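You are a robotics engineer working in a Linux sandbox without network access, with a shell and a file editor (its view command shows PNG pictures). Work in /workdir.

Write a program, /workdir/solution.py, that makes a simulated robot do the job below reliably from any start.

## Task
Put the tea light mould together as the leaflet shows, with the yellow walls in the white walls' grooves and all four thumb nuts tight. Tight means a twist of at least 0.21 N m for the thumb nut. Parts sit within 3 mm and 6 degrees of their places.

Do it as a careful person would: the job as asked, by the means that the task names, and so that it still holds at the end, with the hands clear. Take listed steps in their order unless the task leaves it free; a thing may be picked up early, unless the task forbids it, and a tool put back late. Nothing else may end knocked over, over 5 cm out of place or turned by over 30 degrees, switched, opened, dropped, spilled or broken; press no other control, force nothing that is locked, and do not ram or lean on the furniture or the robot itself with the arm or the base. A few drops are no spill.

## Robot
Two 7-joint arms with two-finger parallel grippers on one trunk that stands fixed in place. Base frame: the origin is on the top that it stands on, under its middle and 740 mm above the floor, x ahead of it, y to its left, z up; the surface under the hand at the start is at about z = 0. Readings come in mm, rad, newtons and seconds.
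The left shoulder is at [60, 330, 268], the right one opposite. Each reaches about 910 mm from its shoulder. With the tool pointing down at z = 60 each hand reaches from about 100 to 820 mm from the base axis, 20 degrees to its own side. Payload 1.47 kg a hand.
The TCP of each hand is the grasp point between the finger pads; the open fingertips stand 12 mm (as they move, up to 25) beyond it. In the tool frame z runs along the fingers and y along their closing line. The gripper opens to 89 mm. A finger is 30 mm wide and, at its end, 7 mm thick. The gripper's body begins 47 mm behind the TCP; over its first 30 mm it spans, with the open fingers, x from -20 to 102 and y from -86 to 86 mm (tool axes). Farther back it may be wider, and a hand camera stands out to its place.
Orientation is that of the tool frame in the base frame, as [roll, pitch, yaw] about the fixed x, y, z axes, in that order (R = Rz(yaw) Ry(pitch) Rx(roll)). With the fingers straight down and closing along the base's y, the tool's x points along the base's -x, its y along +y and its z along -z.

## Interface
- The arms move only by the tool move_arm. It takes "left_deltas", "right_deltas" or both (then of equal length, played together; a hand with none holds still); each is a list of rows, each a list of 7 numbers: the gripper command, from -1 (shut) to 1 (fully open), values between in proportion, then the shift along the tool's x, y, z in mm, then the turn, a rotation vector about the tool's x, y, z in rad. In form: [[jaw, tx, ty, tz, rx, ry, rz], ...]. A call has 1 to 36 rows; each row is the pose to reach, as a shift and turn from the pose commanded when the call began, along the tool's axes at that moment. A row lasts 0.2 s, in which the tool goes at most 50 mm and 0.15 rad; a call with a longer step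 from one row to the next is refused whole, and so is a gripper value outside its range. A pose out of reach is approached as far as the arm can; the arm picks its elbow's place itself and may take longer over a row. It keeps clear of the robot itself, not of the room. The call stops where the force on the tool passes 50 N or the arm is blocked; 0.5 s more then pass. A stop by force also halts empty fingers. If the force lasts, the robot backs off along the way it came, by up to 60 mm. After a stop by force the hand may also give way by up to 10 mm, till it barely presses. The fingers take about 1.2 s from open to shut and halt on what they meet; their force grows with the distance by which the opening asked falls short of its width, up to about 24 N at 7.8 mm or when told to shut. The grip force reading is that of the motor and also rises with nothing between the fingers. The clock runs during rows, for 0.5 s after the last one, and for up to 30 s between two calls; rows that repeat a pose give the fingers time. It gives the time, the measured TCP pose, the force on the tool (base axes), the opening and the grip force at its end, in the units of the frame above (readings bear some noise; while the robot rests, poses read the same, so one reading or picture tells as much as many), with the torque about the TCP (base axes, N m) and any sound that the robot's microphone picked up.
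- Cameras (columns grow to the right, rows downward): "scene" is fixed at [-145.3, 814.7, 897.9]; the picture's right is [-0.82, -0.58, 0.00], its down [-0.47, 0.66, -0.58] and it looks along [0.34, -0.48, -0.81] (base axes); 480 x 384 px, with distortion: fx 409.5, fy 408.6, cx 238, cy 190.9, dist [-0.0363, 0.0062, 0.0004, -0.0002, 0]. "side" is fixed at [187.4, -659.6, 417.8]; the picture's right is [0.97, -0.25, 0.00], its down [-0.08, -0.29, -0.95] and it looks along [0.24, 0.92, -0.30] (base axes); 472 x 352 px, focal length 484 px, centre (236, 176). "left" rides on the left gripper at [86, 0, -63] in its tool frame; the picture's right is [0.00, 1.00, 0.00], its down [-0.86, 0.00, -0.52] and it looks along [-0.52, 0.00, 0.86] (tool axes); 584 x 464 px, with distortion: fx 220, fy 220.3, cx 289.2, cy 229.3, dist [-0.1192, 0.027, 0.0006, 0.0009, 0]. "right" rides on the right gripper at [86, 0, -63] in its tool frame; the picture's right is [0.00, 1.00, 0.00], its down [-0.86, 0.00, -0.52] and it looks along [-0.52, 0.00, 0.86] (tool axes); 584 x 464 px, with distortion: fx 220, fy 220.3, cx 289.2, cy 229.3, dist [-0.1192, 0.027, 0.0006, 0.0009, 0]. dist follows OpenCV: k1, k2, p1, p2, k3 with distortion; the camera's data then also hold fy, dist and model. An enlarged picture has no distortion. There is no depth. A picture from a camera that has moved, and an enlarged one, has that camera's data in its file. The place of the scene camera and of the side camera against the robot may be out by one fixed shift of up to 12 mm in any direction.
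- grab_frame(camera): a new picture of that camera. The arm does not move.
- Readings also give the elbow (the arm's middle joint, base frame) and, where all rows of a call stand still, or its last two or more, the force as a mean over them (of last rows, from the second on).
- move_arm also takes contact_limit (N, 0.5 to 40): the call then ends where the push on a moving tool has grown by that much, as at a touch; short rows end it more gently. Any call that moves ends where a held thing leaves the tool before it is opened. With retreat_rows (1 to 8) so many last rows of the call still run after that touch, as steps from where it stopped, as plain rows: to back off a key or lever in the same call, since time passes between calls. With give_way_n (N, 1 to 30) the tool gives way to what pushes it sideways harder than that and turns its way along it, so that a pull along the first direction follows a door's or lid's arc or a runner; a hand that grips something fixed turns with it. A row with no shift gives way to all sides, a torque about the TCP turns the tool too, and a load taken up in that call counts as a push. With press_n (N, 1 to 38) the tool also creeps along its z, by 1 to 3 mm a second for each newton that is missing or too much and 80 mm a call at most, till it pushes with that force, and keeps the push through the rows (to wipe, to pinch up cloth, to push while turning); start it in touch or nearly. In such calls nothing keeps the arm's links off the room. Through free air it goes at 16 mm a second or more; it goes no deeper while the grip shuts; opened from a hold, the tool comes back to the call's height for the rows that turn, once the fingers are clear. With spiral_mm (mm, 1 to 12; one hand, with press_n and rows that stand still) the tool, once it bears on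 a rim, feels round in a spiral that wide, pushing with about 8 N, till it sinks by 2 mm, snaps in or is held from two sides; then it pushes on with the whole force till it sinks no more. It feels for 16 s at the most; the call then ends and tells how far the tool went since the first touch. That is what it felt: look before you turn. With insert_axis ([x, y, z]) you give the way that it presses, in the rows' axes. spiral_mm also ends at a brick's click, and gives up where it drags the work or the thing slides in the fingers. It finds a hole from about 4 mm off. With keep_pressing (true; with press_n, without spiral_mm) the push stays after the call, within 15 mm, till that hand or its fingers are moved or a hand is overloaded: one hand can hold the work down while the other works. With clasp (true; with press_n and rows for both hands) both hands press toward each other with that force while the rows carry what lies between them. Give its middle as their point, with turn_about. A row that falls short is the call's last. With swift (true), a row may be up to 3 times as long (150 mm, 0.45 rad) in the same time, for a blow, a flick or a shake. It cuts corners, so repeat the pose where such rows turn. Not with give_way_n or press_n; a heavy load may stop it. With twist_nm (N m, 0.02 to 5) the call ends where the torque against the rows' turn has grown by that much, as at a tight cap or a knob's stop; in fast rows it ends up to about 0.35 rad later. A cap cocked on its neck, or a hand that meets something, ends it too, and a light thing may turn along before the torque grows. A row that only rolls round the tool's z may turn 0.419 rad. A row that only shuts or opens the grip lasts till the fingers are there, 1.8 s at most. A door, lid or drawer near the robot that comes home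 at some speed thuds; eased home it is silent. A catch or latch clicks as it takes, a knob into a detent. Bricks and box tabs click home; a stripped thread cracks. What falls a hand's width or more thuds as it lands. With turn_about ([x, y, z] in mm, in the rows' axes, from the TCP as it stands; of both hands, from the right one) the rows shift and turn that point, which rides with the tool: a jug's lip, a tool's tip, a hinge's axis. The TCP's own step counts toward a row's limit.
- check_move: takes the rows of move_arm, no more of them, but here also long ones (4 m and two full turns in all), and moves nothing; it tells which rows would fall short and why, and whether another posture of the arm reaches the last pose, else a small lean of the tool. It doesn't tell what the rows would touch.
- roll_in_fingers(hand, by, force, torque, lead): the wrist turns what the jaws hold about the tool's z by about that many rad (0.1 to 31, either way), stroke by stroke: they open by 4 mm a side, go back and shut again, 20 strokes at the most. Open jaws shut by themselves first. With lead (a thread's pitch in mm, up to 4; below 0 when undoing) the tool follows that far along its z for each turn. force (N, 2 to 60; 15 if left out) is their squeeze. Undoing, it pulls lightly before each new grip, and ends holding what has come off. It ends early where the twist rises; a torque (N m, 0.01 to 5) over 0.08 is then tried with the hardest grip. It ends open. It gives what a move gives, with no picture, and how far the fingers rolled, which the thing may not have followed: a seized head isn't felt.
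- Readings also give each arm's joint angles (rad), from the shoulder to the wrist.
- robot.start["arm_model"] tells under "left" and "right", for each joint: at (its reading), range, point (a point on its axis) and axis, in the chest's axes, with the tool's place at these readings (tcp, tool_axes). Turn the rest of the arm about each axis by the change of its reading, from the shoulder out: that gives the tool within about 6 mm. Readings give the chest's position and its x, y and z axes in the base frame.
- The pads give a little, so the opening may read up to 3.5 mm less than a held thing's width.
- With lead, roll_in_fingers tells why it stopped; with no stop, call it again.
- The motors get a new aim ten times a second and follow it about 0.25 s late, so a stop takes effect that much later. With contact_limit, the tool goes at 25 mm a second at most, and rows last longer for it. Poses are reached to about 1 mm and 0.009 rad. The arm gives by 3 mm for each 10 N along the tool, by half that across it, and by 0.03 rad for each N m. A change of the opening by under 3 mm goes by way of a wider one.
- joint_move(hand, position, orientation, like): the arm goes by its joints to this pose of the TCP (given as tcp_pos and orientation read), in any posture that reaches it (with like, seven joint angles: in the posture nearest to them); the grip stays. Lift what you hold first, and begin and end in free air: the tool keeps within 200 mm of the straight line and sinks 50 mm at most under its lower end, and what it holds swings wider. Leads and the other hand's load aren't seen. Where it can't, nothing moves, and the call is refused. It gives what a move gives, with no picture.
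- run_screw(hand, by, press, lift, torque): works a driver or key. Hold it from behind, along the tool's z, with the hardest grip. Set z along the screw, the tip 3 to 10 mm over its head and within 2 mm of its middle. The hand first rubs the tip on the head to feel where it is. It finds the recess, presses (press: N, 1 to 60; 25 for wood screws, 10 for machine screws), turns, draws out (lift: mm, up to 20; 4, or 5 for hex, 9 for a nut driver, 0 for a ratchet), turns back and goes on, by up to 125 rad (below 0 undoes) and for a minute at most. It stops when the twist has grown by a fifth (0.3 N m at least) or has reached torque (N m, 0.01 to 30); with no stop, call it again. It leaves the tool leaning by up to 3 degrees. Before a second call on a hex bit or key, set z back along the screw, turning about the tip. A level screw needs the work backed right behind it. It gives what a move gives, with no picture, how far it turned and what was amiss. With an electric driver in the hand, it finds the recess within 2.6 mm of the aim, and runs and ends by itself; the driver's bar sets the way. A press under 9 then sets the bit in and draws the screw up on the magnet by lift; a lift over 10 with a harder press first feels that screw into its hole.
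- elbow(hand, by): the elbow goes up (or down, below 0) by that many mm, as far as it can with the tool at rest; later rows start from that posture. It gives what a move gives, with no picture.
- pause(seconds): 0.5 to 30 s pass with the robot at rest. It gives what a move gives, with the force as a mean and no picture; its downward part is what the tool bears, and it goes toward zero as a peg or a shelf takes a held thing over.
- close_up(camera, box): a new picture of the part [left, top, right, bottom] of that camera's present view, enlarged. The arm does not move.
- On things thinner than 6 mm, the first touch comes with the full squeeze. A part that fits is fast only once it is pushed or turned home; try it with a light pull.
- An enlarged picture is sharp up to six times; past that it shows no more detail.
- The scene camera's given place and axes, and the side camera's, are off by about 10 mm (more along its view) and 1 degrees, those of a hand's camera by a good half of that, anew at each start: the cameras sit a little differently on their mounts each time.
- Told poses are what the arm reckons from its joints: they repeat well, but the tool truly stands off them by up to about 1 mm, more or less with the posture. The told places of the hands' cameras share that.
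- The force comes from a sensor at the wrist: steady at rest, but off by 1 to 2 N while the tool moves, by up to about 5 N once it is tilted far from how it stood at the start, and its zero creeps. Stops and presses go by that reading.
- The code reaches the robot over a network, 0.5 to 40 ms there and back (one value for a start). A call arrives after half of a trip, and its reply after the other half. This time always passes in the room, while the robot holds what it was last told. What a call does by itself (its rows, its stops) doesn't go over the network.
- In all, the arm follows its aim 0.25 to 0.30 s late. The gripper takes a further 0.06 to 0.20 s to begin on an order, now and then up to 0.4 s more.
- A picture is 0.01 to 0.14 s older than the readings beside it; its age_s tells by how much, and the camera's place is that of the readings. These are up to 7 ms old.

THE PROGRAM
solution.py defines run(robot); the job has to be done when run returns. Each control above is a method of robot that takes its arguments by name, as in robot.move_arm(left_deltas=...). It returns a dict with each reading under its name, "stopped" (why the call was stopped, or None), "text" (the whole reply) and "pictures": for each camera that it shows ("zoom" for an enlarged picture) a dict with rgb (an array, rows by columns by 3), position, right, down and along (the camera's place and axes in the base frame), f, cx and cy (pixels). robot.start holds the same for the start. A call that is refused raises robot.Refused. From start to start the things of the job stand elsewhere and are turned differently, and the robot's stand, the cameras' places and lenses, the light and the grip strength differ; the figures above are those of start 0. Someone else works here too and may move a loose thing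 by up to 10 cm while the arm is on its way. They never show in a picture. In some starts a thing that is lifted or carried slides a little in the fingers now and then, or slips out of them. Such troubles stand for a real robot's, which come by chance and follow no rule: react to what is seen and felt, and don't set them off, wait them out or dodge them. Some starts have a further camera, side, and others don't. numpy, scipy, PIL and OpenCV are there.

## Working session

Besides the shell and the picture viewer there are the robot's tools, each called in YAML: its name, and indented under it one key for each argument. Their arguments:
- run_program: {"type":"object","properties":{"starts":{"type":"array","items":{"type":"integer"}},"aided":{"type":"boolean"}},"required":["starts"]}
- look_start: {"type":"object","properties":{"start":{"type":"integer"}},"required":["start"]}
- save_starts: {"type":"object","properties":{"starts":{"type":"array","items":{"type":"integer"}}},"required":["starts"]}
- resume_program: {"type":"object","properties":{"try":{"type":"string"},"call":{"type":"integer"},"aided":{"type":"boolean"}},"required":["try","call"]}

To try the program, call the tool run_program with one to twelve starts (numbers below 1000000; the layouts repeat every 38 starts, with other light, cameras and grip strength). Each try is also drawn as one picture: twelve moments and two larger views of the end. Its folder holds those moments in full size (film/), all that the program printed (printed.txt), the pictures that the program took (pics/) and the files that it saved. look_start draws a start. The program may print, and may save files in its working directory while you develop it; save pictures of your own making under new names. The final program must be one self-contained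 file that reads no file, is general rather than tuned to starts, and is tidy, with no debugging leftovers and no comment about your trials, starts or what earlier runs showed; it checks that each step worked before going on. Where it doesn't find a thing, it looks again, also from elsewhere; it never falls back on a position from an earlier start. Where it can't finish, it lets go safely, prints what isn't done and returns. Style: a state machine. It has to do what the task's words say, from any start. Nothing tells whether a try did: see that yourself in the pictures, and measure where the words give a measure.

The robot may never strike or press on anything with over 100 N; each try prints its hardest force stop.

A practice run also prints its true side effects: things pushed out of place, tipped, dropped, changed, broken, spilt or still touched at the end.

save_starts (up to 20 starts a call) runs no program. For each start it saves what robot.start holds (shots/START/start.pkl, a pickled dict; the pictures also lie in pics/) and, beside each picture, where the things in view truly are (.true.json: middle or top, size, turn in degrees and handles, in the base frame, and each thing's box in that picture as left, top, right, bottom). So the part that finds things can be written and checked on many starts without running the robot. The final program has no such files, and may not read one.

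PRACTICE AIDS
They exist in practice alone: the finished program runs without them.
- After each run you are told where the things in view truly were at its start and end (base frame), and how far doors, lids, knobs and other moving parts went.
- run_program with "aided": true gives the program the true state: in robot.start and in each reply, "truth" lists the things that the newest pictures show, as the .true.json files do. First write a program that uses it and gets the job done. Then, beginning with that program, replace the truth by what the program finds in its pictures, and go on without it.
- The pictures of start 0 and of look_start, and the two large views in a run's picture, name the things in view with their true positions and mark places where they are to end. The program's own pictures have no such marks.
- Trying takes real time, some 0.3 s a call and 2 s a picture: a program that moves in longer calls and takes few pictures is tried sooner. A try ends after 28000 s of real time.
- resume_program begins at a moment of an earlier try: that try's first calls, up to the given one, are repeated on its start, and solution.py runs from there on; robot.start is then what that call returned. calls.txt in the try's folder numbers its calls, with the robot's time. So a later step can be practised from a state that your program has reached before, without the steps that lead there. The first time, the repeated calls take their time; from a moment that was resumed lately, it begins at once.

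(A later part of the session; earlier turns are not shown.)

```bash
cd /workdir && cat src/c_vision.py
```

```text
# ----------------------------------------------------------------------------
# Pictures
# ----------------------------------------------------------------------------

def ramp(values, low, high):
    return np.clip((values - low) / (high - low), 0, 1)


def log_colour(rgb):
    """Redness, blueness (both against green) and brightness; exposure changes only the last."""
    logs = np.log(rgb + 6.0)
    return np.dstack([logs[..., 0] - logs[..., 1], logs[..., 2] - logs[..., 1], logs.mean(axis=2)])


def table_colour(rgb):
    colour = log_colour(cv2.GaussianBlur(rgb.astype(np.float32), (0, 0), 1.5)).reshape(-1, 3)
    green = (colour[:, 0] < -0.08) & (colour[:, 1] < -0.08) & (colour[:, 1] > -0.45)
    return np.median(colour[green] if green.any() else colour, axis=0)


def camera_pose(picture):
    axes = np.column_stack([picture["right"], picture["down"], picture["along"]])
    return frame(Rotation.from_matrix(axes).as_matrix(), picture["position"])


class Lens:
    def __init__(self, picture):
        self.size = np.array(picture["rgb"].shape[1::-1])
        self.focal = np.array([picture["f"], picture.get("fy", picture["f"])])
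        self.centre = np.array([picture["cx"], picture["cy"]]) - 0.5
        self.distortion = picture.get("dist")

    def pixels(self, points):
        """Where points of the camera frame appear."""
        flat = points[..., :2] / np.maximum(points[..., 2:], 1.0)
        if self.distortion is not None:
            k1, k2, p1, p2, _ = self.distortion
            x, y = flat[..., 0], flat[..., 1]
            r2 = x * x + y * y
            radial = 1 + k1 * r2 + k2 * r2 * r2
            flat = np.stack([x * radial + 2 * p1 * x * y + p2 * (r2 + 2 * x * x),
                             y * radial + p1 * (r2 + 2 * y * y) + 2 * p2 * x * y], axis=-1)
        return flat * self.focal + self.centre

    def shows(self, points, border=2):
        pixels = self.pixels(points)
        return (points[..., 2] > 20) & ((pixels > border) & (pixels < self.size - 1 - border)).all(axis=-1)


def sample(image, pixels):
    pixels = np.clip(pixels, -1e4, 1e4).astype(np.float32)
    return cv2.remap(image, pixels[..., 0], pixels[..., 1], cv2.INTER_LINEAR, borderMode=cv2.BORDER_REPLICATE)


class View(Lens):
    """A picture from a hand's camera, with the pose and opening of that hand."""

    def __init__(self, picture, hand):
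        super().__init__(picture)
        self.hand = hand
        self.tool = frame(camera_pose(picture)[:3, :3] @ hand.told_mount[:3, :3].T, hand.tool[:3, 3])
        self.fingers = gripper(round(hand.opening), False)
        self.rgb = cv2.GaussianBlur(picture["rgb"].astype(np.float32), (0, 0), 0.7)
        self._tints = {}

    @property
    def camera(self):
        return self.tool @ self.hand.mount

    def blockers(self, things, margin=1.5):
        return [(self.fingers, self.tool, 2.0 if self.hand.calibrated else 7.0)] + [(*t, margin) for t in things]

    def sees(self, points, things):
        camera = self.camera
        seen = self.shows(apply(inverse(camera), points))
        for shape, pose, margin in self.blockers(things):
            seen[seen] = ~shape.hides(pose, camera[:3, 3], points[seen], margin)
        return seen

    def values(self, image, points):
        return sample(image, self.pixels(apply(inverse(self.camera), points))[None])[0]

    def colour(self):
        return (log_colour(cv2.GaussianBlur(self.rgb, (0, 0), 0.6)) - self.hand.table_colour).astype(np.float32)

    def tint(self, which):
        """How well each pixel agrees with the tint, from 0 to 1."""
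        if which not in self._tints:
            red, blue, light = cv2.split(self.colour)
            grey = ramp(red, 0.05, 0.12) * ramp(red, 0.42, 0.32) * ramp(blue, -0.08, 0.0) * ramp(blue, 0.42, 0.3)
            self._tints[which] = {
                BLUE: lambda: ramp(blue, 0.25, 0.42) * ramp(red, 0.25, 0.1),
                PINK: lambda: ramp(red, 0.36, 0.56) * ramp(blue, 0.0, 0.2),
                YELLOW: lambda: ramp(blue, -0.3, -0.6),
                PALE: lambda: grey * ramp(light, -0.5, -0.1),
                METAL: lambda: grey * ramp(light, -0.7, -0.3),
                DARK: lambda: ramp(light, -0.05, -0.35) * ramp(red + blue, 0.05, 0.17) * ramp(blue, 0.45, 0.3),
                NOT_TABLE: lambda: np.maximum(ramp(np.hypot(red, blue), 0.1, 0.2), ramp(light, 0.55, 0.8)),
                HOLE: lambda: light * 3,
            }[which]().astype(np.float32)
        return self._tints[which]


# ----------------------------------------------------------------------------
# Fitting a shape to the edges in pictures
# ----------------------------------------------------------------------------

class EdgeMatches:
    """For each visible edge point of a shape, the few likeliest picture edges across it."""

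    def __init__(self, view, shape, camera, pose, things, reach, only):
        points, tangents, outward, tints, outline = shape.visible_edges(
            pose, camera[:3, 3], view.blockers(things))
        seen_as = inverse(camera) @ pose
        keep = view.shows(apply(seen_as, points), 4)
        if only is not None:
            keep &= (tints == only) & outline
        self.view, self.points, self.count = view, points[keep], int(keep.sum())
        if not self.count:
            return
        tints, self.outline = tints[keep], outline[keep]
        self.tints = tints
        self.pixels = view.pixels(apply(seen_as, self.points))
        along = unit(view.pixels(apply(seen_as, self.points + 0.1 * tangents[keep])) - self.pixels)
        self.across = np.c_[along[:, 1], -along[:, 0]]
        outside = view.pixels(apply(seen_as, self.points + 0.1 * outward[keep])) - self.pixels
        self.across *= np.where(np.sum(self.across * outside, axis=1) < 0, -1, 1)[:, None]
        self.scale = view.focal[0] / apply(seen_as, self.points)[:, 2]
        self._find_edges(along, tints, reach)

    def _find_edges(self, along, tints, reach, choices=4, flank=3):
        span = int(min(reach * self.scale.max(), 120)) + flank + 3
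        steps = np.arange(-span, span + 1.0)
        grid = self.pixels[:, None] + steps[None, :, None] * self.across[:, None]
        slides = [k * along[:, None] for k in (-2, -1, 0, 1, 2)]
        profile = np.mean([sample(self.view.rgb, grid + slide) for slide in slides], axis=0)
        slope = np.linalg.norm(np.gradient(profile, axis=1), axis=2)
        contrast = slope / (profile.mean(axis=2) + 25)
        tinted = np.zeros(slope.shape)
        for tint in set(tints):
            tinted[tints == tint] = sample(self.view.tint(tint), grid[tints == tint])
        inner, outer = np.roll(tinted, flank, axis=1), np.roll(tinted, -flank, axis=1)
        agrees = np.where(self.outline[:, None], np.maximum(inner - outer, 0.45 * np.minimum(inner, outer)),
                          0.7 * np.minimum(inner, outer))
        agrees = np.where((tints == HOLE)[:, None], inner - outer, agrees)
        before, after = np.roll(slope, 1, axis=1), np.roll(slope, -1, axis=1)
        usable = (slope > before) & (slope >= after) & (abs(steps) <= span - flank)
        usable &= ((grid > 1) & (grid < self.view.size - 2)).all(axis=2)
        weight = usable * (0.08 + 0.92 * np.clip(agrees, 0, 1)) * contrast ** 2 / (contrast ** 2 + 0.022 ** 2)
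        where = steps + 0.5 * (before - after) / np.minimum(before - 2 * slope + after, -1e-6)
        best = np.argsort(-weight, axis=1)[:, :choices]
        self.weights = np.take_along_axis(weight, best, axis=1)
        self.offsets = np.take_along_axis(where, best, axis=1) / self.scale[:, None]

    def moved(self, camera, pose):
        """How far each point has moved across its edge under other poses, in mm."""
        pixels = self.view.pixels(apply(inverse(camera) @ pose, self.points))
        return np.sum((pixels - self.pixels) * self.across, axis=1) / self.scale


class Fit:
    """Finds the parameters with which `model(parameters, view)` -> (camera, pose) explains the edges.

    `spread` is how far each parameter is expected to be off, and `reach` how far (mm) an edge may be.
    """

    def __init__(self, views, shape, model, spread, reach, things=(), only=None, explore=True):
        self.spread = np.asarray(spread, float)
        self.parameters = np.zeros(len(spread))
        self.support, self.score, self.count = 0.0, 0.0, 0
        self.doubt = self.spread
        for stage in range(3):
            self.matches = [EdgeMatches(v, shape, *model(self.parameters, v), things, reach, only) for v in views]
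            self.matches = [m for m in self.matches if m.count]
            if sum(m.count for m in self.matches) < 10:
                return
            self._improve(model, reach, explore and stage < 2 and reach > 1.5)
            reach = max(reach / 3, 1.0)

    def _improve(self, model, reach, explore):
        offsets = np.vstack([m.offsets for m in self.matches])
        weights = np.vstack([m.weights for m in self.matches])
        finest = np.maximum(0.3, 0.7 / np.concatenate([m.scale for m in self.matches]))[:, None]
        probes = np.diag(self.spread) * 0.01
        slopes = np.array([np.concatenate([m.moved(*model(self.parameters + probe, m.view)) for m in self.matches])
                           for probe in probes]).T / 0.01
        start, step = self.parameters / self.spread, np.zeros(len(self.spread))

        def agreement(steps, width):
            misses = offsets - (steps @ slopes.T)[..., None]
            return weights * np.exp(-0.5 * (misses / np.maximum(width, finest)) ** 2), misses

        widths = [reach / 2, reach / 3, reach / 5, reach / 8]
        if explore:
            rng = np.random.default_rng(0)
            size = min(1.0, reach / np.abs(slopes).mean(axis=0).max() / 2)
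            for shrink in (1.0, 0.5, 0.25):
                trials = step + size * shrink * np.vstack([0 * step, rng.normal(size=(300, len(step)))])
                scores = agreement(trials, reach * shrink / 5)[0].max(axis=2).mean(axis=1)
                step = trials[np.argmax(scores - 0.004 * np.sum((start + trials) ** 2, axis=1))]
            widths = [reach / 10]
        rows = np.arange(len(offsets))
        for width in 2 * widths[:1] + widths + 4 * [0.0]:
            fits, misses = agreement(step, width)
            best = fits.argmax(axis=1)
            trust = fits[rows, best] / (1.5 * finest[:, 0]) ** 2
            normal = slopes.T @ (slopes * trust[:, None]) + np.eye(len(step))
            step = step + np.linalg.solve(normal, slopes.T @ (trust * misses[rows, best]) - start - step)
        self.parameters = self.parameters + step * self.spread
        self.doubt = np.sqrt(np.diag(np.linalg.inv(normal))) * self.spread
        found = agreement(step, 1.7 * finest)[0].max(axis=1)
        telling = np.concatenate([m.outline for m in self.matches])
        self.count, self.score = int(telling.sum()), float(found.mean())
        self.support = float(np.mean(found[telling] > 0.15)) if self.count else 0.0


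def fit_pose(views, shape, pose, spread, reach, things=(), axes=None, only=None):
    """Refines a pose; `spread` is for shifts and turns about `axes` (the base's if left out)."""
    pivot = frame(None if axes is None else axes[:3, :3], pose[:3, 3])
    rest = inverse(pivot) @ pose
    fit = Fit(views, shape, lambda x, view: (view.camera, pivot @ nudge(x) @ rest), spread, reach, things, only)
    fit.pose = pivot @ nudge(fit.parameters) @ rest
    return fit


def tint_share(views, shape, pose, tint, things=()):
    """How much of the shape's middle shows the tint, and how much of it is in sight at all."""
    middle = shape.ball[0]
    inner = shape.skin[::max(1, len(shape.skin) // 40)] - middle
    points = apply(pose, middle + np.vstack([0.75 * inner, 0.5 * inner]))
    shares, sight = [], 0.0
    for view in views:
        seen = view.sees(points, things)
        if seen.any():
            shares.append(view.values(view.tint(tint), points[seen]))
            sight = max(sight, seen.mean())
    return (float(np.concatenate(shares).mean()), sight) if shares else (0.0, 0.0)


# ----------------------------------------------------------------------------
# Searching the table for a flat outline at a known height
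# ----------------------------------------------------------------------------

class Pattern:
    """Points that should show a tint, points that should not, and edge points with their normals."""

    def __init__(self, tint, height, inside, outside, edges, normals, yaws):
        self.tint, self.height, self.yaws = tint, height, yaws
        self.inside, self.outside, self.edges, self.normals = map(np.array, (inside, outside, edges, normals))

    @classmethod
    def of_outline(cls, outline, tint, height):
        ahead = np.roll(outline, -1, axis=0)
        edges, normals = [], []
        for a, b in zip(outline, ahead):
            count = 1 if len(outline) > 4 else int(np.clip(np.linalg.norm(b - a) / 7, 4, 9))
            edges += [a + (b - a) * part for part in (np.arange(count) + 0.5) / count]
            normals += [unit(np.array([b[1] - a[1], a[0] - b[0]]))] * count
        edges, normals = np.array(edges), np.array(normals)
        extent = outline.max(axis=0)
        inside = edges * (1 - np.minimum(5, 0.45 * extent) / extent)
        turns = 1 if len(outline) > 4 else int(np.clip(extent[0], 30, 90))
        return cls(tint, height, inside, edges + 6 * normals, edges, normals, np.arange(turns) * math.pi / turns)


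class TopMap:
    """The pictures of several views, laid over each other on a level plane."""

    def __init__(self, views, height, tint, things, area, cell=2.0):
        self.corner, self.cell = np.array(area[0], float), cell
        counts = (np.ceil((np.array(area[1]) - self.corner) / cell / 3) * 3).astype(int)
        x, y = np.meshgrid(*(self.corner[k] + cell * np.arange(counts[k]) for k in (0, 1)))
        plane = np.dstack([x, y, np.full(x.shape, height)])
        coarse = plane[1::3, 1::3]
        total, self.fill, self.tensor = np.zeros(x.shape), np.zeros(x.shape), np.zeros((*x.shape, 3))
        for view in views:
            seen = view.sees(coarse.reshape(-1, 3), things).reshape(coarse.shape[:2])
            points = apply(inverse(view.camera), plane)
            steepness = (view.camera[2, 3] - height) / np.linalg.norm(points, axis=2)
            weight = np.kron(seen, np.ones((3, 3))) * steepness ** 4
            pixels = view.pixels(points)
            rgb = sample(view.rgb, pixels)
            gx, gy = (cv2.Sobel(rgb, -1, *order) / (8 * (rgb.mean(axis=2, keepdims=True) + 25))
                      for order in ((1, 0), (0, 1)))
            tensor = np.dstack([(gx * gx).sum(axis=2), (gx * gy).sum(axis=2), (gy * gy).sum(axis=2)])
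            tensor /= tensor[..., :1] + tensor[..., 2:] + 0.07 ** 2
            self.tensor += tensor * weight[..., None]
            self.fill += sample(view.tint(tint), pixels) * weight
            total += weight
        self.seen = total > 0.02
        self.fill = np.where(self.seen, self.fill / np.maximum(total, 1e-6), 0.5)
        self.tensor = np.where(self.seen[..., None], self.tensor / np.maximum(total, 1e-6)[..., None], (0.3, 0, 0.3))

    def at(self, layer, points):
        cells = np.clip(np.rint((points - self.corner) / self.cell).astype(int), 0, np.array(layer.shape[1::-1]) - 1)
        return layer[cells[..., 1], cells[..., 0]]

    def matches(self, pattern, limit, spacing):
        """The best placings of the pattern, as upright poses at height zero."""
        rows, columns = np.nonzero(cv2.dilate((self.seen & (self.fill > 0.6)).astype(np.uint8), np.ones((5, 5))))
        centres = np.c_[columns, rows] * self.cell + self.corner
        found = []
        for yaw in pattern.yaws:
            turn = upright(0, 0, 0, yaw)[:2, :2].T
            spots = centres
            for points in (pattern.inside[::5], pattern.inside):
                inside = self.at(self.fill, spots[:, None] + points @ turn).mean(axis=1)
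                spots, inside = spots[inside > 0.55], inside[inside > 0.55]
            outside = self.at(self.fill, spots[:, None] + pattern.outside @ turn).mean(axis=1)
            spots, score = spots[outside < 0.8], (inside * (1 - 0.7 * outside))[outside < 0.8]
            nx, ny = (pattern.normals @ turn).T
            edges = self.at(self.tensor, spots[:, None] + pattern.edges @ turn)
            score = score * np.sum(edges * np.c_[nx * nx, 2 * nx * ny, ny * ny], axis=2).mean(axis=1)
            found.append(np.c_[spots, np.full(len(spots), yaw), score][score > 0.12])
        found, poses = np.vstack(found), []
        while len(found) and len(poses) < limit:
            x, y, yaw, _ = found[found[:, 3].argmax()]
            poses.append(upright(x, y, 0, yaw))
            local = (found[:, :2] - (x, y)) @ poses[-1][:2, :2]
            found = found[(np.abs(local) > spacing).any(axis=1)]
        return poses
```

```bash
cd /workdir && cat src/d_world.py src/e_hand.py
```

```text
# ----------------------------------------------------------------------------
# What is where
# ----------------------------------------------------------------------------

TABLE_AREA = ((-80, -720), (760, 900))
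LYING = (4, 4, 1, 0.002, 0.002, 0.04)


class Part:
    def __init__(self, kind, pose):
        self.kind, self.pose = kind, pose
        self.seat = None        # index into kind.seats, once it is on the mould
        self.on_plate = None    # its pose in the plate's frame there
        self.failures = 0


class World:
    def __init__(self, hands):
        self.robot_parts = [(TRUNK, np.eye(4))] + [(ARM_BASE, shift(*h.shoulder[:2])) for h in hands]
        self.scenery = []
        self.rest = []
        self.plate = None
        self.parts = []

    def things(self, *without):
        """Every known shape with its pose, but for the given parts or PLATE."""
        things = self.robot_parts + self.scenery + self.rest
        if self.plate is not None and PLATE not in without:
            things.append((PLATE, self.plate))
        return things + [(p.kind.shape, p.pose) for p in self.parts if p not in without]

    def clearance(self, movers, without=(), enough=20.0):
        things = self.things(*without)
        return min(separation(*mover, *thing, enough) for mover in movers for thing in things)

    def loose(self, kind=None):
        return [p for p in self.parts if p.seat is None and kind in (None, p.kind)]

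    def open_seats(self, kind):
        taken = [p.seat for p in self.parts if p.kind is kind]
        return [i for i in range(len(kind.seats)) if i not in taken]

    def missing(self, kind):
        return len(kind.seats) - sum(p.kind is kind for p in self.parts)

    def move_plate(self, pose):
        if self.plate is not None and abs(wrap(yaw_of(pose) - yaw_of(self.plate))) > math.pi / 2:
            pose = pose @ upright(0, 0, 0, math.pi)
        self.plate = pose
        for part in self.parts:
            if part.seat is not None:
                part.pose = pose @ part.on_plate

    def nearest_views(self, views, pose, count=2):
        views = [v for v in views if v.sees(pose[None, :3, 3] + UP * 60, []).all()] or views
        return sorted(views, key=lambda v: gap(v.camera, pose))[:count]

    def find_plate(self, views):
        things = self.robot_parts + self.scenery
        pattern = Pattern.of_outline(rectangle(232, 112), BLUE, MAT_TOP)
        if any(p.kind is LONG_WALL and p.seat is not None for p in self.parts):
            pattern = Pattern.of_outline(rectangle(250, 140), NOT_TABLE, PLATE_TOP)
        for pose in TopMap(views, pattern.height, pattern.tint, things, TABLE_AREA, 3.0).matches(pattern, 3, 40):
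            on_it = [(p.kind.shape, pose @ p.on_plate) for p in self.parts if p.seat is not None]
            fit = fit_pose(self.nearest_views(views, pose, 1), PLATE, pose, (4, 4, 3, 0.005, 0.005, 0.03), 8,
                           things + on_it)
            if fit.support > 0.5 and fit.count > 60:
                self.move_plate(upright(*fit.pose[:2, 3], 0, yaw_of(fit.pose)))
                return True
        return False

    def find_scenery(self, views):
        """The standing leaflets and the clock face, which the hands have to keep clear of."""
        self.scenery = []
        foot = np.linspace(-200, 200, 15)
        ends = [(x, y) for x in (-6, 0, 6, 12) for y in (-226, 226)]
        leaflet = Pattern(PALE, 0.0, [(8, y) for y in foot], [(-8, y) for y in foot] + ends,
                          [(0, y) for y in foot], [(-1, 0)] * len(foot), np.arange(-24, 25) * 0.02)
        clock = Pattern.of_outline(polygon(110, 32), NOT_TABLE, 52.0)
        for shape, pattern, spacing in ((LEAFLET, leaflet, (12, 25)), (CLOCK, clock, 30)):
            top = TopMap(views, pattern.height, pattern.tint, self.things(), TABLE_AREA, 3.0)
            fits = [fit_pose(self.nearest_views(views, pose), shape, pose, (6, 12, 1, 0.003, 0.003, 0.015), 20,
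                             self.things()) for pose in top.matches(pattern, 14 if shape is LEAFLET else 3, spacing)]
            for fit in sorted(fits, key=lambda f: -f.score * math.sqrt(f.count)):
                new = all(separation(shape, fit.pose, *thing, 1.0) > 0 for thing in self.scenery)
                if new and fit.support > 0.7 and fit.score > 0.45 and fit.count > 25:
                    self.scenery.append((shape, upright(*fit.pose[:2, 3], 0, yaw_of(fit.pose))))

    def find_parts(self, views, kind, area=TABLE_AREA):
        """Adds the missing parts of this kind that the views show."""
        for level in (REST_TOP, 0.0) if kind is BAR else (0.0,):
            if not self.missing(kind):
                return
            pattern = Pattern.of_outline(kind.outline, kind.tint, level + kind.height)
            top = TopMap(views, pattern.height, kind.tint, self.things(), area)
            found = []
            for pose in top.matches(pattern, self.missing(kind) + 4, (kind.length * 0.6, kind.width * 0.6)):
                pose = pose @ shift(z=level + kind.height / 2)
                fit = self.fit_part(self.nearest_views(views, pose), kind, pose, LYING, 6)
                if fit:
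                    found.append(fit)
            for fit in sorted(found, key=lambda f: -f.score):
                if self.missing(kind) and self.clearance([(kind.shape, fit.pose @ shift(z=5))]) > -3:
                    self.parts.append(Part(kind, fit.pose))

    def fit_part(self, views, kind, pose, spread, reach, part=None):
        """The fit of a part near the pose, or None where the pictures do not bear it out."""
        things = self.things(part)
        fit = fit_pose(views, kind.shape, pose, spread, reach, things)
        share, _ = tint_share(views, kind.shape, fit.pose, kind.tint, things)
        if fit.support < 0.6 or fit.count < 14 or share < 0.6:
            return None
        if kind is LONG_WALL and groove_side(views, fit.pose, things) < 0:
            fit = fit_pose(views, kind.shape, fit.pose @ upright(0, 0, 0, math.pi), spread, 1.5, things)
        return fit

    def note_rest(self):
        bars = [p for p in self.loose(BAR) if p.pose[2, 3] > REST_TOP]
        if len(bars) == 2 and gap(bars[0].pose, bars[1].pose) < 100:
            middle = (bars[0].pose[:2, 3] + bars[1].pose[:2, 3]) / 2
            self.rest = [(BAR_REST, upright(*middle, 0, yaw_of(bars[0].pose)))]


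def groove_side(views, pose, things):
    """Positive if the notches in the long wall's top are on its +y side."""
    verdict = 0.0
    for view, x, side in itertools.product(views, (GROOVE_X, -GROOVE_X), (1, -1)):
        points = apply(pose, [(x + dx, side * 7.6, 20.1) for dx in (-3, 0, 3, -13, 14, -18)])
        if view.sees(points, things).all():
            colours = view.values(view.colour, points)
            change = np.abs(colours[:3].mean(axis=0) - np.median(colours[3:], axis=0)) @ (2, 2, 1)
            verdict += side * change * view.focal[0] / np.linalg.norm(points[1] - view.camera[:3, 3])
    return verdict


# ----------------------------------------------------------------------------
# An arm with its gripper and camera
# ----------------------------------------------------------------------------

FINGERS_DOWN = frame(np.diag([1.0, -1.0, -1.0]))
ROW_SHIFT, ROW_TURN, MAX_ROWS = 46.0, 0.138, 36


def tool_pose(x, y, z, yaw, lean=0.0):
    """Fingers down with the camera toward `yaw`; a positive lean swings them toward the camera."""
    return upright(x, y, z, yaw) @ FINGERS_DOWN @ nudge((0, 0, 0, 0, lean, 0))


def heading(tool):
    """The yaw of a tool pose, taken from its closing line."""
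    return math.atan2(tool[0, 1], -tool[1, 1])


def between(a, b, part):
    step = inverse(a) @ b
    return a @ nudge(np.r_[step[:3, 3], turn_of(step)] * part)


def eased(count):
    """Fractions of a way for about that many rows, with half steps at both ends."""
    steps = np.r_[0.5, np.ones(count - 1), 0.5] if count > 1 else np.ones(1)
    return np.cumsum(steps) / steps.sum()


class Hand:
    def __init__(self, robot, name):
        self.robot, self.name = robot, name
        model, picture = robot.start["arm_model"][name], robot.start["pictures"][name]
        self.shoulder = np.add(model["point"][0], robot.start["chest position"])
        self.side = math.copysign(1, self.shoulder[1])
        self.roll_sign = -math.copysign(1, np.dot(model["axis"][6], np.array(model["tool_axes"])[:, 2]))
        self.read(robot.start)
        self.aim = self.tool
        self.jaw = 2 * self.opening / FULL_OPENING - 1
        self.lens = Lens(picture)
        self.told_mount = inverse(self.tool) @ camera_pose(picture)
        self.mount, self.calibrated = self.told_mount, False
        self.table_colour = table_colour(picture["rgb"])

    def read(self, reply):
        turn = Rotation.from_euler("xyz", reply[self.name + "_orientation"]).as_matrix()
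        self.tool = frame(turn, reply[self.name + "_tcp_pos"])
        self.opening = reply[self.name + "_width"]
        self.force = np.array(reply[self.name + "_force"])
        self.torque = np.array(reply[self.name + "_torque"])
        self.joints = reply[self.name + "_joint angles"]

    def set_opening(self, opening):
        """Sets the opening that the next rows ask for."""
        self.jaw = float(np.clip(2 * opening / FULL_OPENING - 1, -1, 1))

    # --- reach ---

    def bearing(self, tool):
        return math.atan2(tool[1, 3] - self.shoulder[1], tool[0, 3] - self.shoulder[0])

    def roll(self, tool):
        """The tool's yaw against the arm's bearing: about the angle of the last joint."""
        return wrap(heading(tool) - self.bearing(tool))

    def present_roll(self):
        joint = self.roll_sign * self.joints[6]
        return joint + wrap(self.roll(self.aim) - joint)

    def strain(self, tool):
        """0 for a pose that is easy to reach, more near the arm's limits, infinite beyond them."""
        wrist = tool[:3, 3] - WRIST_BACK * tool[:3, 2] - self.shoulder
        along = wrist @ tool[:3, 2]
        stretch = math.hypot(math.sqrt(wrist @ wrist - along ** 2) - WRIST_OFFSET, along)
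        roll = abs(self.roll(tool))
        if not 100 < stretch < 643 or roll > 3.02 or abs(self.bearing(tool)) > 2.6:
            return math.inf
        return max(0, 160 - stretch) / 8 + max(0, stretch - 560) / 12 + max(0, roll - 2.5) * 6

    def sweep(self, start, start_roll, goal, lift=0.0, round_shoulder=False):
        """Poses from start to goal that turn the tool the way round that the last joint allows."""
        ends = [start, goal]
        leans = [upright(0, 0, 0, -heading(t)) @ frame(t[:3, :3]) for t in ends]
        radii = [np.linalg.norm(t[:2, 3] - self.shoulder[:2]) for t in ends]

        def pose_at(part):
            mix = np.array([1 - part, part])
            place = shift(*mix @ [t[:3, 3] for t in ends])
            if round_shoulder:
                bearing = mix @ [self.bearing(t) for t in ends]
                place[:2, 3] = self.shoulder[:2] + mix @ radii * np.array([math.cos(bearing), math.sin(bearing)])
            place[2, 3] += lift * min(1.0, 4 * part, 4 * (1 - part))
            yaw = self.bearing(place) + mix @ (start_roll, self.roll(goal))
            return place @ upright(0, 0, 0, yaw) @ between(*leans, part)

        parts = np.linspace(0, 1, 41)
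        fine = [pose_at(part) for part in parts]
        steps = [inverse(a) @ b for a, b in zip(fine, fine[1:])]
        rows = np.r_[0, np.cumsum([max(np.linalg.norm(s[:3, 3]) / ROW_SHIFT, np.linalg.norm(turn_of(s)) / ROW_TURN,
                                       1e-6) for s in steps])]
        return [pose_at(np.interp(part * rows[-1], rows, parts)) for part in eased(math.ceil(rows[-1]))]

    def rows(self, poses, start=None):
        rows, back, turn = [], inverse(self.aim if start is None else start), np.zeros(3)
        for pose in poses:
            step = back @ pose
            options = [turn_of(step) + k * 2 * math.pi * unit(turn_of(step)) for k in (0, -1, 1)]
            turn = min(options, key=lambda option: np.linalg.norm(option - turn))
            rows.append([self.jaw, *map(float, step[:3, 3]), *map(float, turn)])
        return rows

    def can_follow(self, poses):
        try:
            reply = self.robot.check_move(**{self.name + "_deltas": self.rows(poses)})
        except self.robot.Refused:
            return False
        return "fall short" not in reply["text"]

    # --- motion ---

    def follow(self, poses, **options):
        """Goes through the poses; returns why the robot stopped, or None."""
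        for first in range(0, len(poses), MAX_ROWS):
            leg = poses[first:first + MAX_ROWS]
            reply = self.robot.move_arm(**{self.name + "_deltas": self.rows(leg)}, **options)
            self.update(reply, leg[-1])
            if reply["stopped"]:
                return reply["stopped"]
        return None

    def update(self, reply, asked=None):
        """Keeps `aim`, the pose that the robot was last commanded, in step with the readings."""
        self.read(reply)
        unloaded = self.tool
        if np.linalg.norm(self.force) > 5:
            unloaded = self.tool @ shift(*-(self.force @ self.tool[:3, :3]) * (0.15, 0.15, 0.3))
        miss = None if asked is None or reply["stopped"] else inverse(asked) @ unloaded
        if miss is not None and np.linalg.norm(miss[:3, 3]) < 2.5 and np.linalg.norm(turn_of(miss)) < 0.02:
            self.aim = between(asked, unloaded, 0.25)
        else:
            self.aim = unloaded

    def line(self, goal, step=ROW_SHIFT, hold=0, **options):
        way = inverse(self.aim) @ goal
        count = math.ceil(max(np.linalg.norm(way[:3, 3]) / step, np.linalg.norm(turn_of(way)) / ROW_TURN, 1e-6))
        return self.follow([between(self.aim, goal, part) for part in eased(count)] + [goal] * hold, **options)

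    def grip(self, opening):
        self.set_opening(opening)
        self.follow([self.aim])

    def pause(self, seconds=0.5):
        self.update(self.robot.pause(seconds=seconds), self.aim)

    # --- pictures ---

    def picture(self):
        return View(self.robot.grab_frame(camera=self.name)["pictures"][self.name], self)

    def close_up(self, shape, pose, margin):
        """An enlarged picture of the place where the shape is expected."""
        points = apply(inverse(self.tool @ self.mount) @ pose, shape.skin)
        points = points[self.lens.shows(points)]
        if not len(points):
            return self.picture()
        pixels = self.lens.pixels(points)
        pad = margin * self.lens.focal[0] / np.median(points[:, 2])
        low, high = pixels.min(axis=0) - pad, pixels.max(axis=0) + pad
        half = np.maximum((high - low) / 2, self.lens.size / 12)
        box = np.r_[np.maximum((low + high) / 2 - half, 0), np.minimum((low + high) / 2 + half, self.lens.size)]
        return View(self.robot.close_up(camera=self.name, box=box.tolist())["pictures"]["zoom"], self)
```

```bash
cd /workdir && cat solution.py dev/common.py dev/lib0.py dev/mont.py dev/rect.py dev/ov.py; ls runs/*; cat shots/0/pics/000_scene.true.json | head -c 3000
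```

```text
import numpy as np, cv2, pickle, json
from scipy.spatial.transform import Rotation as Rot
def Rdown(yaw, tilt=0.0):
    """tool x along (cos yaw, sin yaw), z down"""
    c,s=np.cos(yaw),np.sin(yaw)
    R=np.array([[c,s,0],[s,-c,0],[0,0,-1.0]])
    return R@Rot.from_rotvec([0,tilt,0]).as_matrix()
class Arm:
    def __init__(s,robot,name):
        s.r=robot; s.n=name; s.jaw=1.0; s.last=robot.start
        s.p,s.R=s.meas()
    def meas(s,r=None):
        r=r or s.last
        return np.array(r[s.n+'_tcp_pos'],float),Rot.from_euler('xyz',r[s.n+'_orientation']).as_matrix()
    def rows(s,p,R,step=40,rs=0.14,jaw=None,hold=0):
        jaw=s.jaw if jaw is None else jaw
        d=s.R.T@(np.array(p,float)-s.p); w=Rot.from_matrix(s.R.T@R).as_rotvec()
        n=max(1,int(np.ceil(max(np.linalg.norm(d)/step,np.linalg.norm(w)/rs))))
        return [[jaw,*(d*k/n),*(w*k/n)] for k in list(range(1,n+1))+[n]*hold]
    def go(s,p=None,R=None,jaw=None,step=40,hold=0,**kw):
        p=s.p if p is None else np.array(p,float); R=s.R if R is None else R
        rows=s.rows(p,R,step=step,jaw=jaw,hold=hold)
        if jaw is not None: s.jaw=jaw
        r=s.r.move_arm(**{s.n+'_deltas':[[float(x) for x in q] for q in rows]},**kw)
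        s.last=r
        if r['stopped']: s.p,s.R=s.meas()
        else: s.p,s.R=p,R
        return r
def save(name,pic):
    cv2.imwrite(name+'.png',pic['rgb'][:,:,::-1])
    json.dump({k:(v.tolist() if hasattr(v,'tolist') else v) for k,v in pic.items() if k!='rgb'},open(name+'.json','w'))
def proj(pic,P):
    d=np.array(P,float)-pic['position']
    x=d@pic['right']/(d@pic['along']); y=d@pic['down']/(d@pic['along'])
    if 'dist' in pic:
        k1,k2,p1,p2,k3=pic['dist']; r2=x*x+y*y; g=1+k1*r2+k2*r2*r2
        x,y=x*g+2*p1*x*y+p2*(r2+2*x*x),y*g+p1*(r2+2*y*y)+2*p2*x*y
    return np.array([pic['f']*x+pic['cx'],pic.get('fy',pic['f'])*y+pic['cy']]).T
np.set_printoptions(precision=1,suppress=True)
def run(robot):
    L=Arm(robot,'left')
    def err():
        p,R=L.meas(); return np.r_[p-L.p,1000*Rot.from_matrix(R@L.R.T).as_rotvec()]
    L.go([330,100,200],Rdown(np.radians(-150)),hold=0); print('arrive',err())
    L.last=robot.pause(seconds=.5); print('pause',err())
    L.last=robot.pause(seconds=2); print('pause',err())
    for d in ([.4,0,0],[.4,0,0],[.4,0,0],[.4,0,0],[0,.6,0],[0,.6,0],[0,-.6,0],[-.6,0,0],[.3,0,-3],[.3,0,-3],[0,.3,-3],[0,.3,-3],[0,0,-3],[0,0,-3]):
        L.go(L.p+d); print(d,err())
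    for a in (2,2,2,2,-4,-4):
        L.go(None,Rot.from_rotvec([0,0,a/1000]).as_matrix()@L.R); print('yaw',a,err())
    for k in range(4):
        L.go(L.p+[0,0,-12],step=3); print('down',err())
    r=L.go(L.p+[0,0,-20],step=4,contact_limit=5); print('cl',err(),r['t'])
    r=L.go(L.p+[0,0,60]); print('up',err(),r['t'])
    T=L.p.copy(),L.R.copy()
    for k in range(4):
        p,R=L.meas(); print('servo',p-T[0],1000*Rot.from_matrix(R@T[1].T).as_rotvec())
        L.go(L.p+T[0]-p,T[1]@R.T@L.R)
import json, glob, pickle, numpy as np, cv2, os
def truth(s):
    out={}
    for f in sorted(glob.glob(f'/workdir/shots/{s}/pics/*.true.json')):
        for t in json.load(open(f))['things']:
            out[(t['name'],tuple(t['centre']))]=t
    return list(out.values())
def start(s):
    return pickle.load(open(f'/workdir/shots/{s}/start.pkl','rb'))
import numpy as np, cv2, pickle, json
from scipy.spatial.transform import Rotation as Rot
def Rdown(yaw, tilt=0.0):
    """tool x along (cos yaw, sin yaw), z down"""
    c,s=np.cos(yaw),np.sin(yaw)
    R=np.array([[c,s,0],[s,-c,0],[0,0,-1.0]])
    return R@Rot.from_rotvec([0,tilt,0]).as_matrix()
class Arm:
    def __init__(s,robot,name):
        s.r=robot; s.n=name; s.jaw=1.0; s.last=robot.start
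        s.p,s.R=s.meas()
    def meas(s,r=None):
        r=r or s.last
        return np.array(r[s.n+'_tcp_pos'],float),Rot.from_euler('xyz',r[s.n+'_orientation']).as_matrix()
    def rows(s,p,R,step=40,rs=0.14,jaw=None,hold=0):
        jaw=s.jaw if jaw is None else jaw
        d=s.R.T@(np.array(p,float)-s.p); w=Rot.from_matrix(s.R.T@R).as_rotvec()
        n=max(1,int(np.ceil(max(np.linalg.norm(d)/step,np.linalg.norm(w)/rs))))
        return [[jaw,*(d*k/n),*(w*k/n)] for k in list(range(1,n+1))+[n]*hold]
    def go(s,p=None,R=None,jaw=None,step=40,hold=0,**kw):
        p=s.p if p is None else np.array(p,float); R=s.R if R is None else R
        rows=s.rows(p,R,step=step,jaw=jaw,hold=hold)
        if jaw is not None: s.jaw=jaw
        r=s.r.move_arm(**{s.n+'_deltas':[[float(x) for x in q] for q in rows]},**kw)
        s.last=r
        if r['stopped']: s.p,s.R=s.meas()
        else: s.p,s.R=p,R
        return r
def save(name,pic):
    cv2.imwrite(name+'.png',pic['rgb'][:,:,::-1])
    json.dump({k:(v.tolist() if hasattr(v,'tolist') else v) for k,v in pic.items() if k!='rgb'},open(name+'.json','w'))
def proj(pic,P):
    d=np.array(P,float)-pic['position']
    x=d@pic['right']/(d@pic['along']); y=d@pic['down']/(d@pic['along'])
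    if 'dist' in pic:
        k1,k2,p1,p2,k3=pic['dist']; r2=x*x+y*y; g=1+k1*r2+k2*r2*r2
        x,y=x*g+2*p1*x*y+p2*(r2+2*x*x),y*g+p1*(r2+2*y*y)+2*p2*x*y
    return np.array([pic['f']*x+pic['cx'],pic.get('fy',pic['f'])*y+pic['cy']]).T
import cv2,sys,numpy as np,os
def mont(fs,out,cols=4,w=None,label=True):
    ims=[cv2.imread(f) if isinstance(f,str) else f for f in fs]
    w=w or 584; h=int(w*464/584)
    o=[]
    for f,i in zip(fs,ims):
        s=min(w/i.shape[1],h/i.shape[0]); i=cv2.resize(i,None,fx=s,fy=s,interpolation=cv2.INTER_AREA if s<1 else cv2.INTER_CUBIC)
        c=np.zeros((h,w,3),np.uint8); c[:i.shape[0],:i.shape[1]]=i[:h,:w]
        if label and isinstance(f,str): cv2.putText(c,os.path.basename(f)[:-4],(3,14),0,0.5,(255,255,0),1)
        o.append(c)
    while len(o)%cols: o.append(np.zeros_like(o[0]))
    cv2.imwrite(out,np.vstack([np.hstack(o[i:i+cols]) for i in range(0,len(o),cols)]))
if __name__=='__main__':
    mont(sys.argv[4:],sys.argv[1],int(sys.argv[2]),int(sys.argv[3]))
import json,cv2,numpy as np,sys
from scipy.spatial.transform import Rotation as Rot
def load(n):
    p=json.load(open(n+'.json')); p['rgb']=cv2.imread(n+'.png')[:,:,::-1]
    for k in('position','right','down','along'): p[k]=np.array(p[k])
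    return p
def rect(p,c,yaw,hx,hy,s):
    a=np.radians(yaw); ex=np.array([np.cos(a),np.sin(a),0]); ey=np.array([-np.sin(a),np.cos(a),0])
    X,Y=np.meshgrid(np.arange(-hx,hx,1/s),np.arange(-hy,hy,1/s))
    d=np.array(c)+X[...,None]*ex+Y[...,None]*ey-p['position']
    u=p['f']*(d@p['right'])/(d@p['along'])+p['cx']; v=p['f']*(d@p['down'])/(d@p['along'])+p['cy']
    im=cv2.remap(np.ascontiguousarray(p['rgb'][:,:,::-1]),u.astype('f4'),v.astype('f4'),cv2.INTER_CUBIC)
    for x in range(-int(hx//10)*10,int(hx)+1,10):
        cv2.line(im,(int((x+hx)*s),0),(int((x+hx)*s),8),(0,0,255)); 
        if x%20==0: cv2.putText(im,str(x),(int((x+hx)*s)-8,20),0,.35,(0,0,255))
    for y in range(-int(hy//10)*10,int(hy)+1,10):
        cv2.line(im,(0,int((y+hy)*s)),(8,int((y+hy)*s)),(0,0,255)); cv2.putText(im,str(y),(10,int((y+hy)*s)+4),0,.35,(0,0,255))
    return im
if __name__=='__main__':
    a=rect(load('runs/005_start4/v5_all'),[331,273,12],-90,140,85,4)
    b=rect(load('runs/004_start0/longend'),[464,624,40],5,140,30,4)
    c=rect(load('runs/004_start0/bars'),[290,22,20],-15,140,65,4)
    cv2.imwrite('tmp/a.png',np.vstack([a,b,c]))
import math, itertools, sys, numpy as np, cv2
from scipy.spatial.transform import Rotation
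from scipy.spatial import ConvexHull
sys.path.insert(0,'/workdir/dev')
from rect import load
from lib0 import proj
from common import *
from mont import mont
def line(im,p,pts,k,col=(0,0,255)):
    pts=np.array(pts,float); q=np.vstack([np.linspace(a,b,8) for a,b in zip(pts,np.roll(pts,-1,0))])
    d=q-p['position']; z=d@p['along']
    ok=(z>20)&(np.hypot(d@p['right'],d@p['down'])<2*z)
    uv=proj(p,q)*k
    for a,b,o in zip(uv[:-1],uv[1:],ok[:-1]&ok[1:]):
        if o: cv2.line(im,tuple(a.astype(int)),tuple(b.astype(int)),col,1)
def circ(c,r,z): return [[c[0]+r*np.cos(a),c[1]+r*np.sin(a),z] for a in np.arange(16)*np.pi/8]
ims=[]
for p,s in [(load('runs/007_start20/s0'),20),(load('runs/007_start20/s1'),20),(start(15)['pictures']['side'],15),(start(32)['pictures']['scene'],32),(start(32)['pictures']['side'],32),(start(12)['pictures']['side'],12)]:
    k=1.6; im=cv2.resize(np.ascontiguousarray(p['rgb'][:,:,::-1]),None,fx=k,fy=k)
    for t in truth(s):
        if 'leaflet' in t['name']:
            a=np.radians(t['yaw']+90); R=np.array([[np.cos(a),-np.sin(a),0],[np.sin(a),np.cos(a),0],[0,0,1]])
            line(im,p,np.array([[-96,-210,0],[-96,210,0],[-96+160,210,265],[-96+160,-210,265]])@R.T+[*t['centre'][:2],0],k)
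    for y in(330,-330):
        line(im,p,circ((60,y),63,8),k); line(im,p,circ((60,y),48,150),k)
    line(im,p,circ((0,0),45,0),k,(0,255,255)); line(im,p,circ((0,0),45,50),k,(0,255,255))
    line(im,p,[[50,25,100],[50,-25,100],[-100,-25,100],[-100,25,100]],k,(255,255,0)); line(im,p,[[0,0,100],[-100,0,700]],k,(255,0,255))
    ims.append(im)
mont(ims,'tmp/a.png',3,660)
runs/003_start0:
calls.txt
film
film.png
pics
printed.txt
solution.py

runs/004_start0:
bars.json
bars.png
calls.txt
film
film.png
long.json
long.png
longend.json
longend.png
nut.json
nut.png
pics
pin.json
pin.png
plate.json
plate.png
printed.txt
short.json
short.png
solution.py
stud.json
stud.png

runs/005_start1:
calls.txt
film
film.png
pics
printed.txt
solution.py
v0_all.json
v0_all.png
v1_all.json
v1_all.png
v2_all.json
v2_all.png
v3_all.json
v3_all.png
v4_all.json
v4_all.png
v5_all.json
v5_all.png
v5_c0.json
v5_c0.png
v5_c1.json
v5_c1.png
v5_c2.json
v5_c2.png
v5_c3.json
v5_c3.png
v6_all.json
v6_all.png
v6_c0.json
v6_c0.png
v6_c1.json
v6_c1.png
v6_c2.json
v6_c2.png
v6_c3.json
v6_c3.png
v7_all.json
v7_all.png
v8_all.json
v8_all.png
v8_c0.json
v8_c0.png
v8_c1.json
v8_c1.png
v8_c2.json
v8_c2.png
v8_c3.json
v8_c3.png

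runs/005_start4:
calls.txt
film
film.png
pics
printed.txt
solution.py
v0_all.json
v0_all.png
v1_all.json
v1_all.png
v2_all.json
v2_all.png
v3_all.json
v3_all.png
v4_all.json
v4_all.png
v5_all.json
v5_all.png
v5_c0.json
v5_c0.png
v5_c1.json
v5_c1.png
v5_c2.json
v5_c2.png
v5_c3.json
v5_c3.png
v6_all.json
v6_all.png
v6_c0.json
v6_c0.png
v6_c1.json
v6_c1.png
v6_c2.json
v6_c2.png
v6_c3.json
v6_c3.png
v7_all.json
v7_all.png
v8_all.json
v8_all.png
v8_c0.json
v8_c0.png
v8_c1.json
v8_c1.png
v8_c2.json
v8_c2.png
v8_c3.json
v8_c3.png

runs/006_start15:
pics

runs/007_start20:
calls.txt
film
film.png
g-0.4.json
g-0.4.png
g-0.7.json
g-0.7.png
g-1.json
g-1.png
g0.json
g0.png
g_open.json
g_open.png
g_side.json
g_side.png
own-0.4.json
own-0.4.png
own-0.7.json
own-0.7.png
own-1.json
own-1.png
own0.json
own0.png
pics
printed.txt
s0.json
s0.png
s1.json
s1.png
s2.json
s2.png
solution.py

runs/008_start20:
calls.txt
film
film.png
pics
printed.txt
solution.py
{"time_s": 0.0, "things": [{"name": "mould plate", "centre": [316.0, 296.0, 39.0], "size": [250.0, 140.0, 77.0], "yaw": 85.0, "tilt": 0, "foot_top_z": [0.0, 77.0], "box": [162, 131, 262, 219]}, {"name": "mould core", "centre": [572.0, 6.0, 10.0], "size": [40.0, 40.0, 19.0], "yaw": -128.0, "tilt": 0, "foot_top_z": [0.0, 19.0], "box": [199, 75, 212, 87]}, {"name": "long mould wall", "centre": [464.0, 624.0, 20.0], "size": [220.0, 20.0, 40.0], "yaw": 5.0, "tilt": 0, "foot_top_z": [0.0, 40.0], "box": [48, 204, 123, 257]}, {"name": "short mould wall", "centre": [337.0, 494.0, 20.0], "size": [12.0, 65.0, 40.0], "yaw": -4.0, "tilt": 0, "foot_top_z": [0.0, 40.0], "box": [146, 205, 170, 231]}, {"name": "clamp bar", "centre": [299.0, 57.0, 16.0], "size": [36.0, 104.0, 8.0], "yaw": -105.0, "tilt": 0, "foot_top_z": [12.0, 20.0], "box": [250, 110, 269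, 129]}, {"name": "mould core", "centre": [186.0, 256.0, 10.0], "size": [40.0, 40.0, 19.0], "yaw": 50.0, "tilt": 0, "foot_top_z": [0.0, 19.0], "box": [253, 179, 269, 194]}, {"name": "long mould wall", "centre": [173.0, 600.0, 20.0], "size": [220.0, 20.0, 40.0], "yaw": 166.0, "tilt": 0, "foot_top_z": [0.0, 40.0], "box": [149, 247, 214, 330]}, {"name": "short mould wall", "centre": [451.0, 336.0, 20.0], "size": [12.0, 65.0, 40.0], "yaw": 40.0, "tilt": 0, "foot_top_z": [0.0, 40.0], "box": [162, 146, 169, 172]}, {"name": "clamp bar", "centre": [280.0, -14.0, 16.0], "size": [36.0, 104.0, 8.0], "yaw": -105.0, "tilt": 0, "foot_top_z": [12.0, 20.0], "box": [269, 100, 279, 110]}, {"name": "thumb nut", "centre": [127.0, 102.0, 8.0], "size": [28.0, 28.0, 15.0], "yaw": 21.0, "tilt": 0, "foot_top_z": [0.0, 15.0]}, {"name": "thumb nut", "centre": [446.0, 204.0, 8.0], "size": [28.0, 28.0, 15.0], "yaw": -61.0, "tilt": 0, "foot_top_z": [0.0, 15.0], "box": [193, 129, 203, 138]}, {"name": "thumb nut", "centre": [423.0, 112.0, 8.0], "size": [28.0, 28.0, 15.0], "yaw": -117.0, "tilt": 0, "foot_top_z": [0.0, 15.0], "box": [218, 114, 227, 123]}, {"name": "thumb nut", "centre": [597.0, -65.0, 8.0], "size": [28.0, 28.0, 15.0], "yaw": 78.0, "tilt": 0, "foot_top_z": [0.0, 15.0], "box": [209, 63, 217, 71]}, {"name": "clamp bar rest", "centre": [289.0, 22.0, 6.0], "size": [120.0, 54.0, 12.0], "yaw": -105.0, "tilt": 0, "foot_top_z": [0.0, 12.0], "box": [254, 113, 273, 133]}, {"name": "resin clock face", "centre": [336.0, -250.0, 46.0], "size": [220.0, 220.0, 12.0], "yaw": -65.0, "tilt": 0, "foot_top_z": [40.0, 52.0], "box": [276, 40, 331, 79]}, {"name": "mould leaflet", "centre": [598.0, 304.0, 133.0], "size": [420.0, 193.0, 265.0], "yaw": -90.0, "tilt": 0, "foot_top_z": [0.0, 265.0], "box": [32, 39,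 206, 197]}]}
```

View /workdir/start0/pics/000_scene.png

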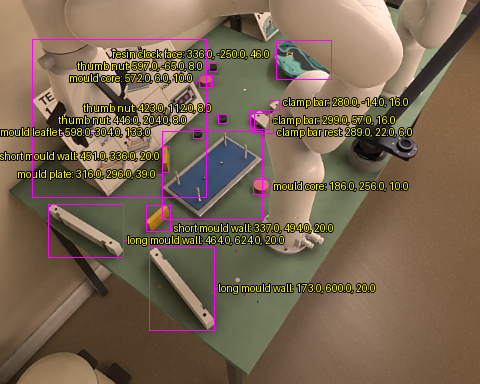

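```bash
cd /workdir && python3 dev/mont.py tmp/a.png 3 584 runs/007_start20/s0.png runs/007_start20/s1.png runs/007_start20/s2.png runs/007_start20/g0.png runs/007_start20/own0.png runs/007_start20/g_side.png; cat runs/007_start20/solution.py | tail -30; cat runs/007_start20/s0.json; python3 dev/maps.py 2>&1 | tail -3; cat dev/maps.py
```

```text
    x=d@pic['right']/(d@pic['along']); y=d@pic['down']/(d@pic['along'])
    if 'dist' in pic:
        k1,k2,p1,p2,k3=pic['dist']; r2=x*x+y*y; g=1+k1*r2+k2*r2*r2
        x,y=x*g+2*p1*x*y+p2*(r2+2*x*x),y*g+p1*(r2+2*y*y)+2*p2*x*y
    return np.array([pic['f']*x+pic['cx'],pic.get('fy',pic['f'])*y+pic['cy']]).T
def shot(robot,arm,name,box=None):
    r=robot.close_up(camera=arm.n,box=box) if box else robot.grab_frame(camera=arm.n)
    z=r['pictures']['zoom' if box else arm.n]; z['tcp']=arm.last[arm.n+'_tcp_pos']; z['ori']=arm.last[arm.n+'_orientation']; z['hand']=arm.n
    save(name,z)
def run(robot):
    L=Arm(robot,'left'); Rr=Arm(robot,'right')
    Rr.go([330,-450,380],Rdown(np.radians(120)))
    L.go([300,450,380],Rdown(np.radians(-100 if L.last['left_joint angles'][6]<0 else 100)))
    L.go([300,450,380],Rdown(np.radians(0),0.3),hold=2); shot(robot,L,'s0')
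    L.go([300,200,380],hold=2); shot(robot,L,'s1')
    L.go([300,-50,380],hold=2); shot(robot,L,'s2')
    L.go([300,330,330],Rdown(0),hold=2)
    # the right camera looks at the left gripper
    Rr.go([300,-100,330],Rdown(np.radians(-90+180)),hold=0)
    Rr.go([300,-100,330],Rdown(np.radians(0)),hold=0)
    Rr.go([300,-100,330],Rdown(np.radians(-90),-1.0),hold=0)
    r=Rr.go([300,100,400],hold=2); print(r['right_tcp_pos'],r['right_orientation'])
    shot(robot,Rr,'g_side',[192,110,392,330])
    L.go(None,Rdown(np.radians(90)),hold=2); print(L.last['left_tcp_pos'])
    shot(robot,Rr,'g_open',[192,110,392,330])
    for j in (0,-.4,-.7,-1):
        r=L.go(jaw=j,hold=2); print(j,r['left_width'],r['t'])
        shot(robot,Rr,f'g{j}',[192,110,392,330]); shot(robot,L,f'own{j}')
    for d in (0.3,0.3,0.3,-0.3,1,-1):
        a=np.array(L.last['left_tcp_pos']); r=L.go(L.p+[d,0,0]); print(d,np.array(r['left_tcp_pos'])-a,r['t'])
{"position": [363.0, 449.5, 466.2], "right": [-0.0001, -1.0, -0.002], "down": [-0.9707, -0.0004, 0.2404], "along": [-0.2404, 0.002, -0.9707], "f": 220.0, "cx": 289.2, "cy": 229.3, "fy": 220.3, "dist": [-0.1192, 0.027, 0.0006, 0.0009, 0.0], "model": "radial", "age_s": 0.038, "tcp": [299.8, 449.9, 379.7], "ori": [-3.14, -0.3, 0.0], "hand": "left"}35 [] [] set()
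36 [] [] set()
37 ['resin clock face'] [] set()
import sys; sys.path.insert(0,'/workdir/dev')
from common import *
col={'mould plate':(200,100,0),'mould core':(180,105,255),'long mould wall':(150,150,150),'short mould wall':(0,200,255),'clamp bar':(90,90,90),'thumb nut':(0,0,0),'clamp bar rest':(50,100,160),'mould leaflet':(0,160,0)}
def draw(s,sc=0.3):
    im=np.full((int(900*sc),int(1500*sc),3),255,np.uint8)
    P=lambda x,y:(int((850-y)*sc),int((750-x)*sc))
    for y in(330,-330): cv2.circle(im,P(60,y),int(63*sc),(0,0,255),1)
    cv2.drawMarker(im,P(0,0),(0,0,255))
    for t in truth(s):
        a=np.radians(t['yaw']);R=np.array([[np.cos(a),-np.sin(a)],[np.sin(a),np.cos(a)]])
        c=[R@np.array([i*t['size'][0]/2,j*t['size'][1]/2])+t['centre'][:2] for i,j in[(1,1),(1,-1),(-1,-1),(-1,1)]]
        cv2.polylines(im,[np.array([P(*p) for p in c])],True,col.get(t['name'],(255,0,255)),1 if t['name'] not in col else 2)
    cv2.putText(im,str(s),(5,20),0,0.7,(0,0,0),2)
    cv2.rectangle(im,(0,0),(im.shape[1]-1,im.shape[0]-1),(0,0,0))
    return im
if __name__=='__main__':
  for k,rg in enumerate([range(0,20),range(20,40)]):
    ims=[draw(s if s<38 else 0) for s in rg]
    cv2.imwrite(f'/workdir/tmp/maps{k}.png',np.vstack([np.hstack(ims[i*4:i*4+4]) for i in range(5)]))
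  from collections import Counter
  for s in range(38):
    c=Counter(t['name'] for t in truth(s)); print(s,dict(c) if sum(c[k] for k in col)!=15 else [k for k in c if k not in col], [ (t['name'],t['tilt'],t['size']) for t in truth(s) if t['tilt']], set((t['name'][:7],tuple(t['size'])) for t in truth(s) if t['name'] in col) - set((t['name'][:7],tuple(t['size'])) for t in truth(0)))
```

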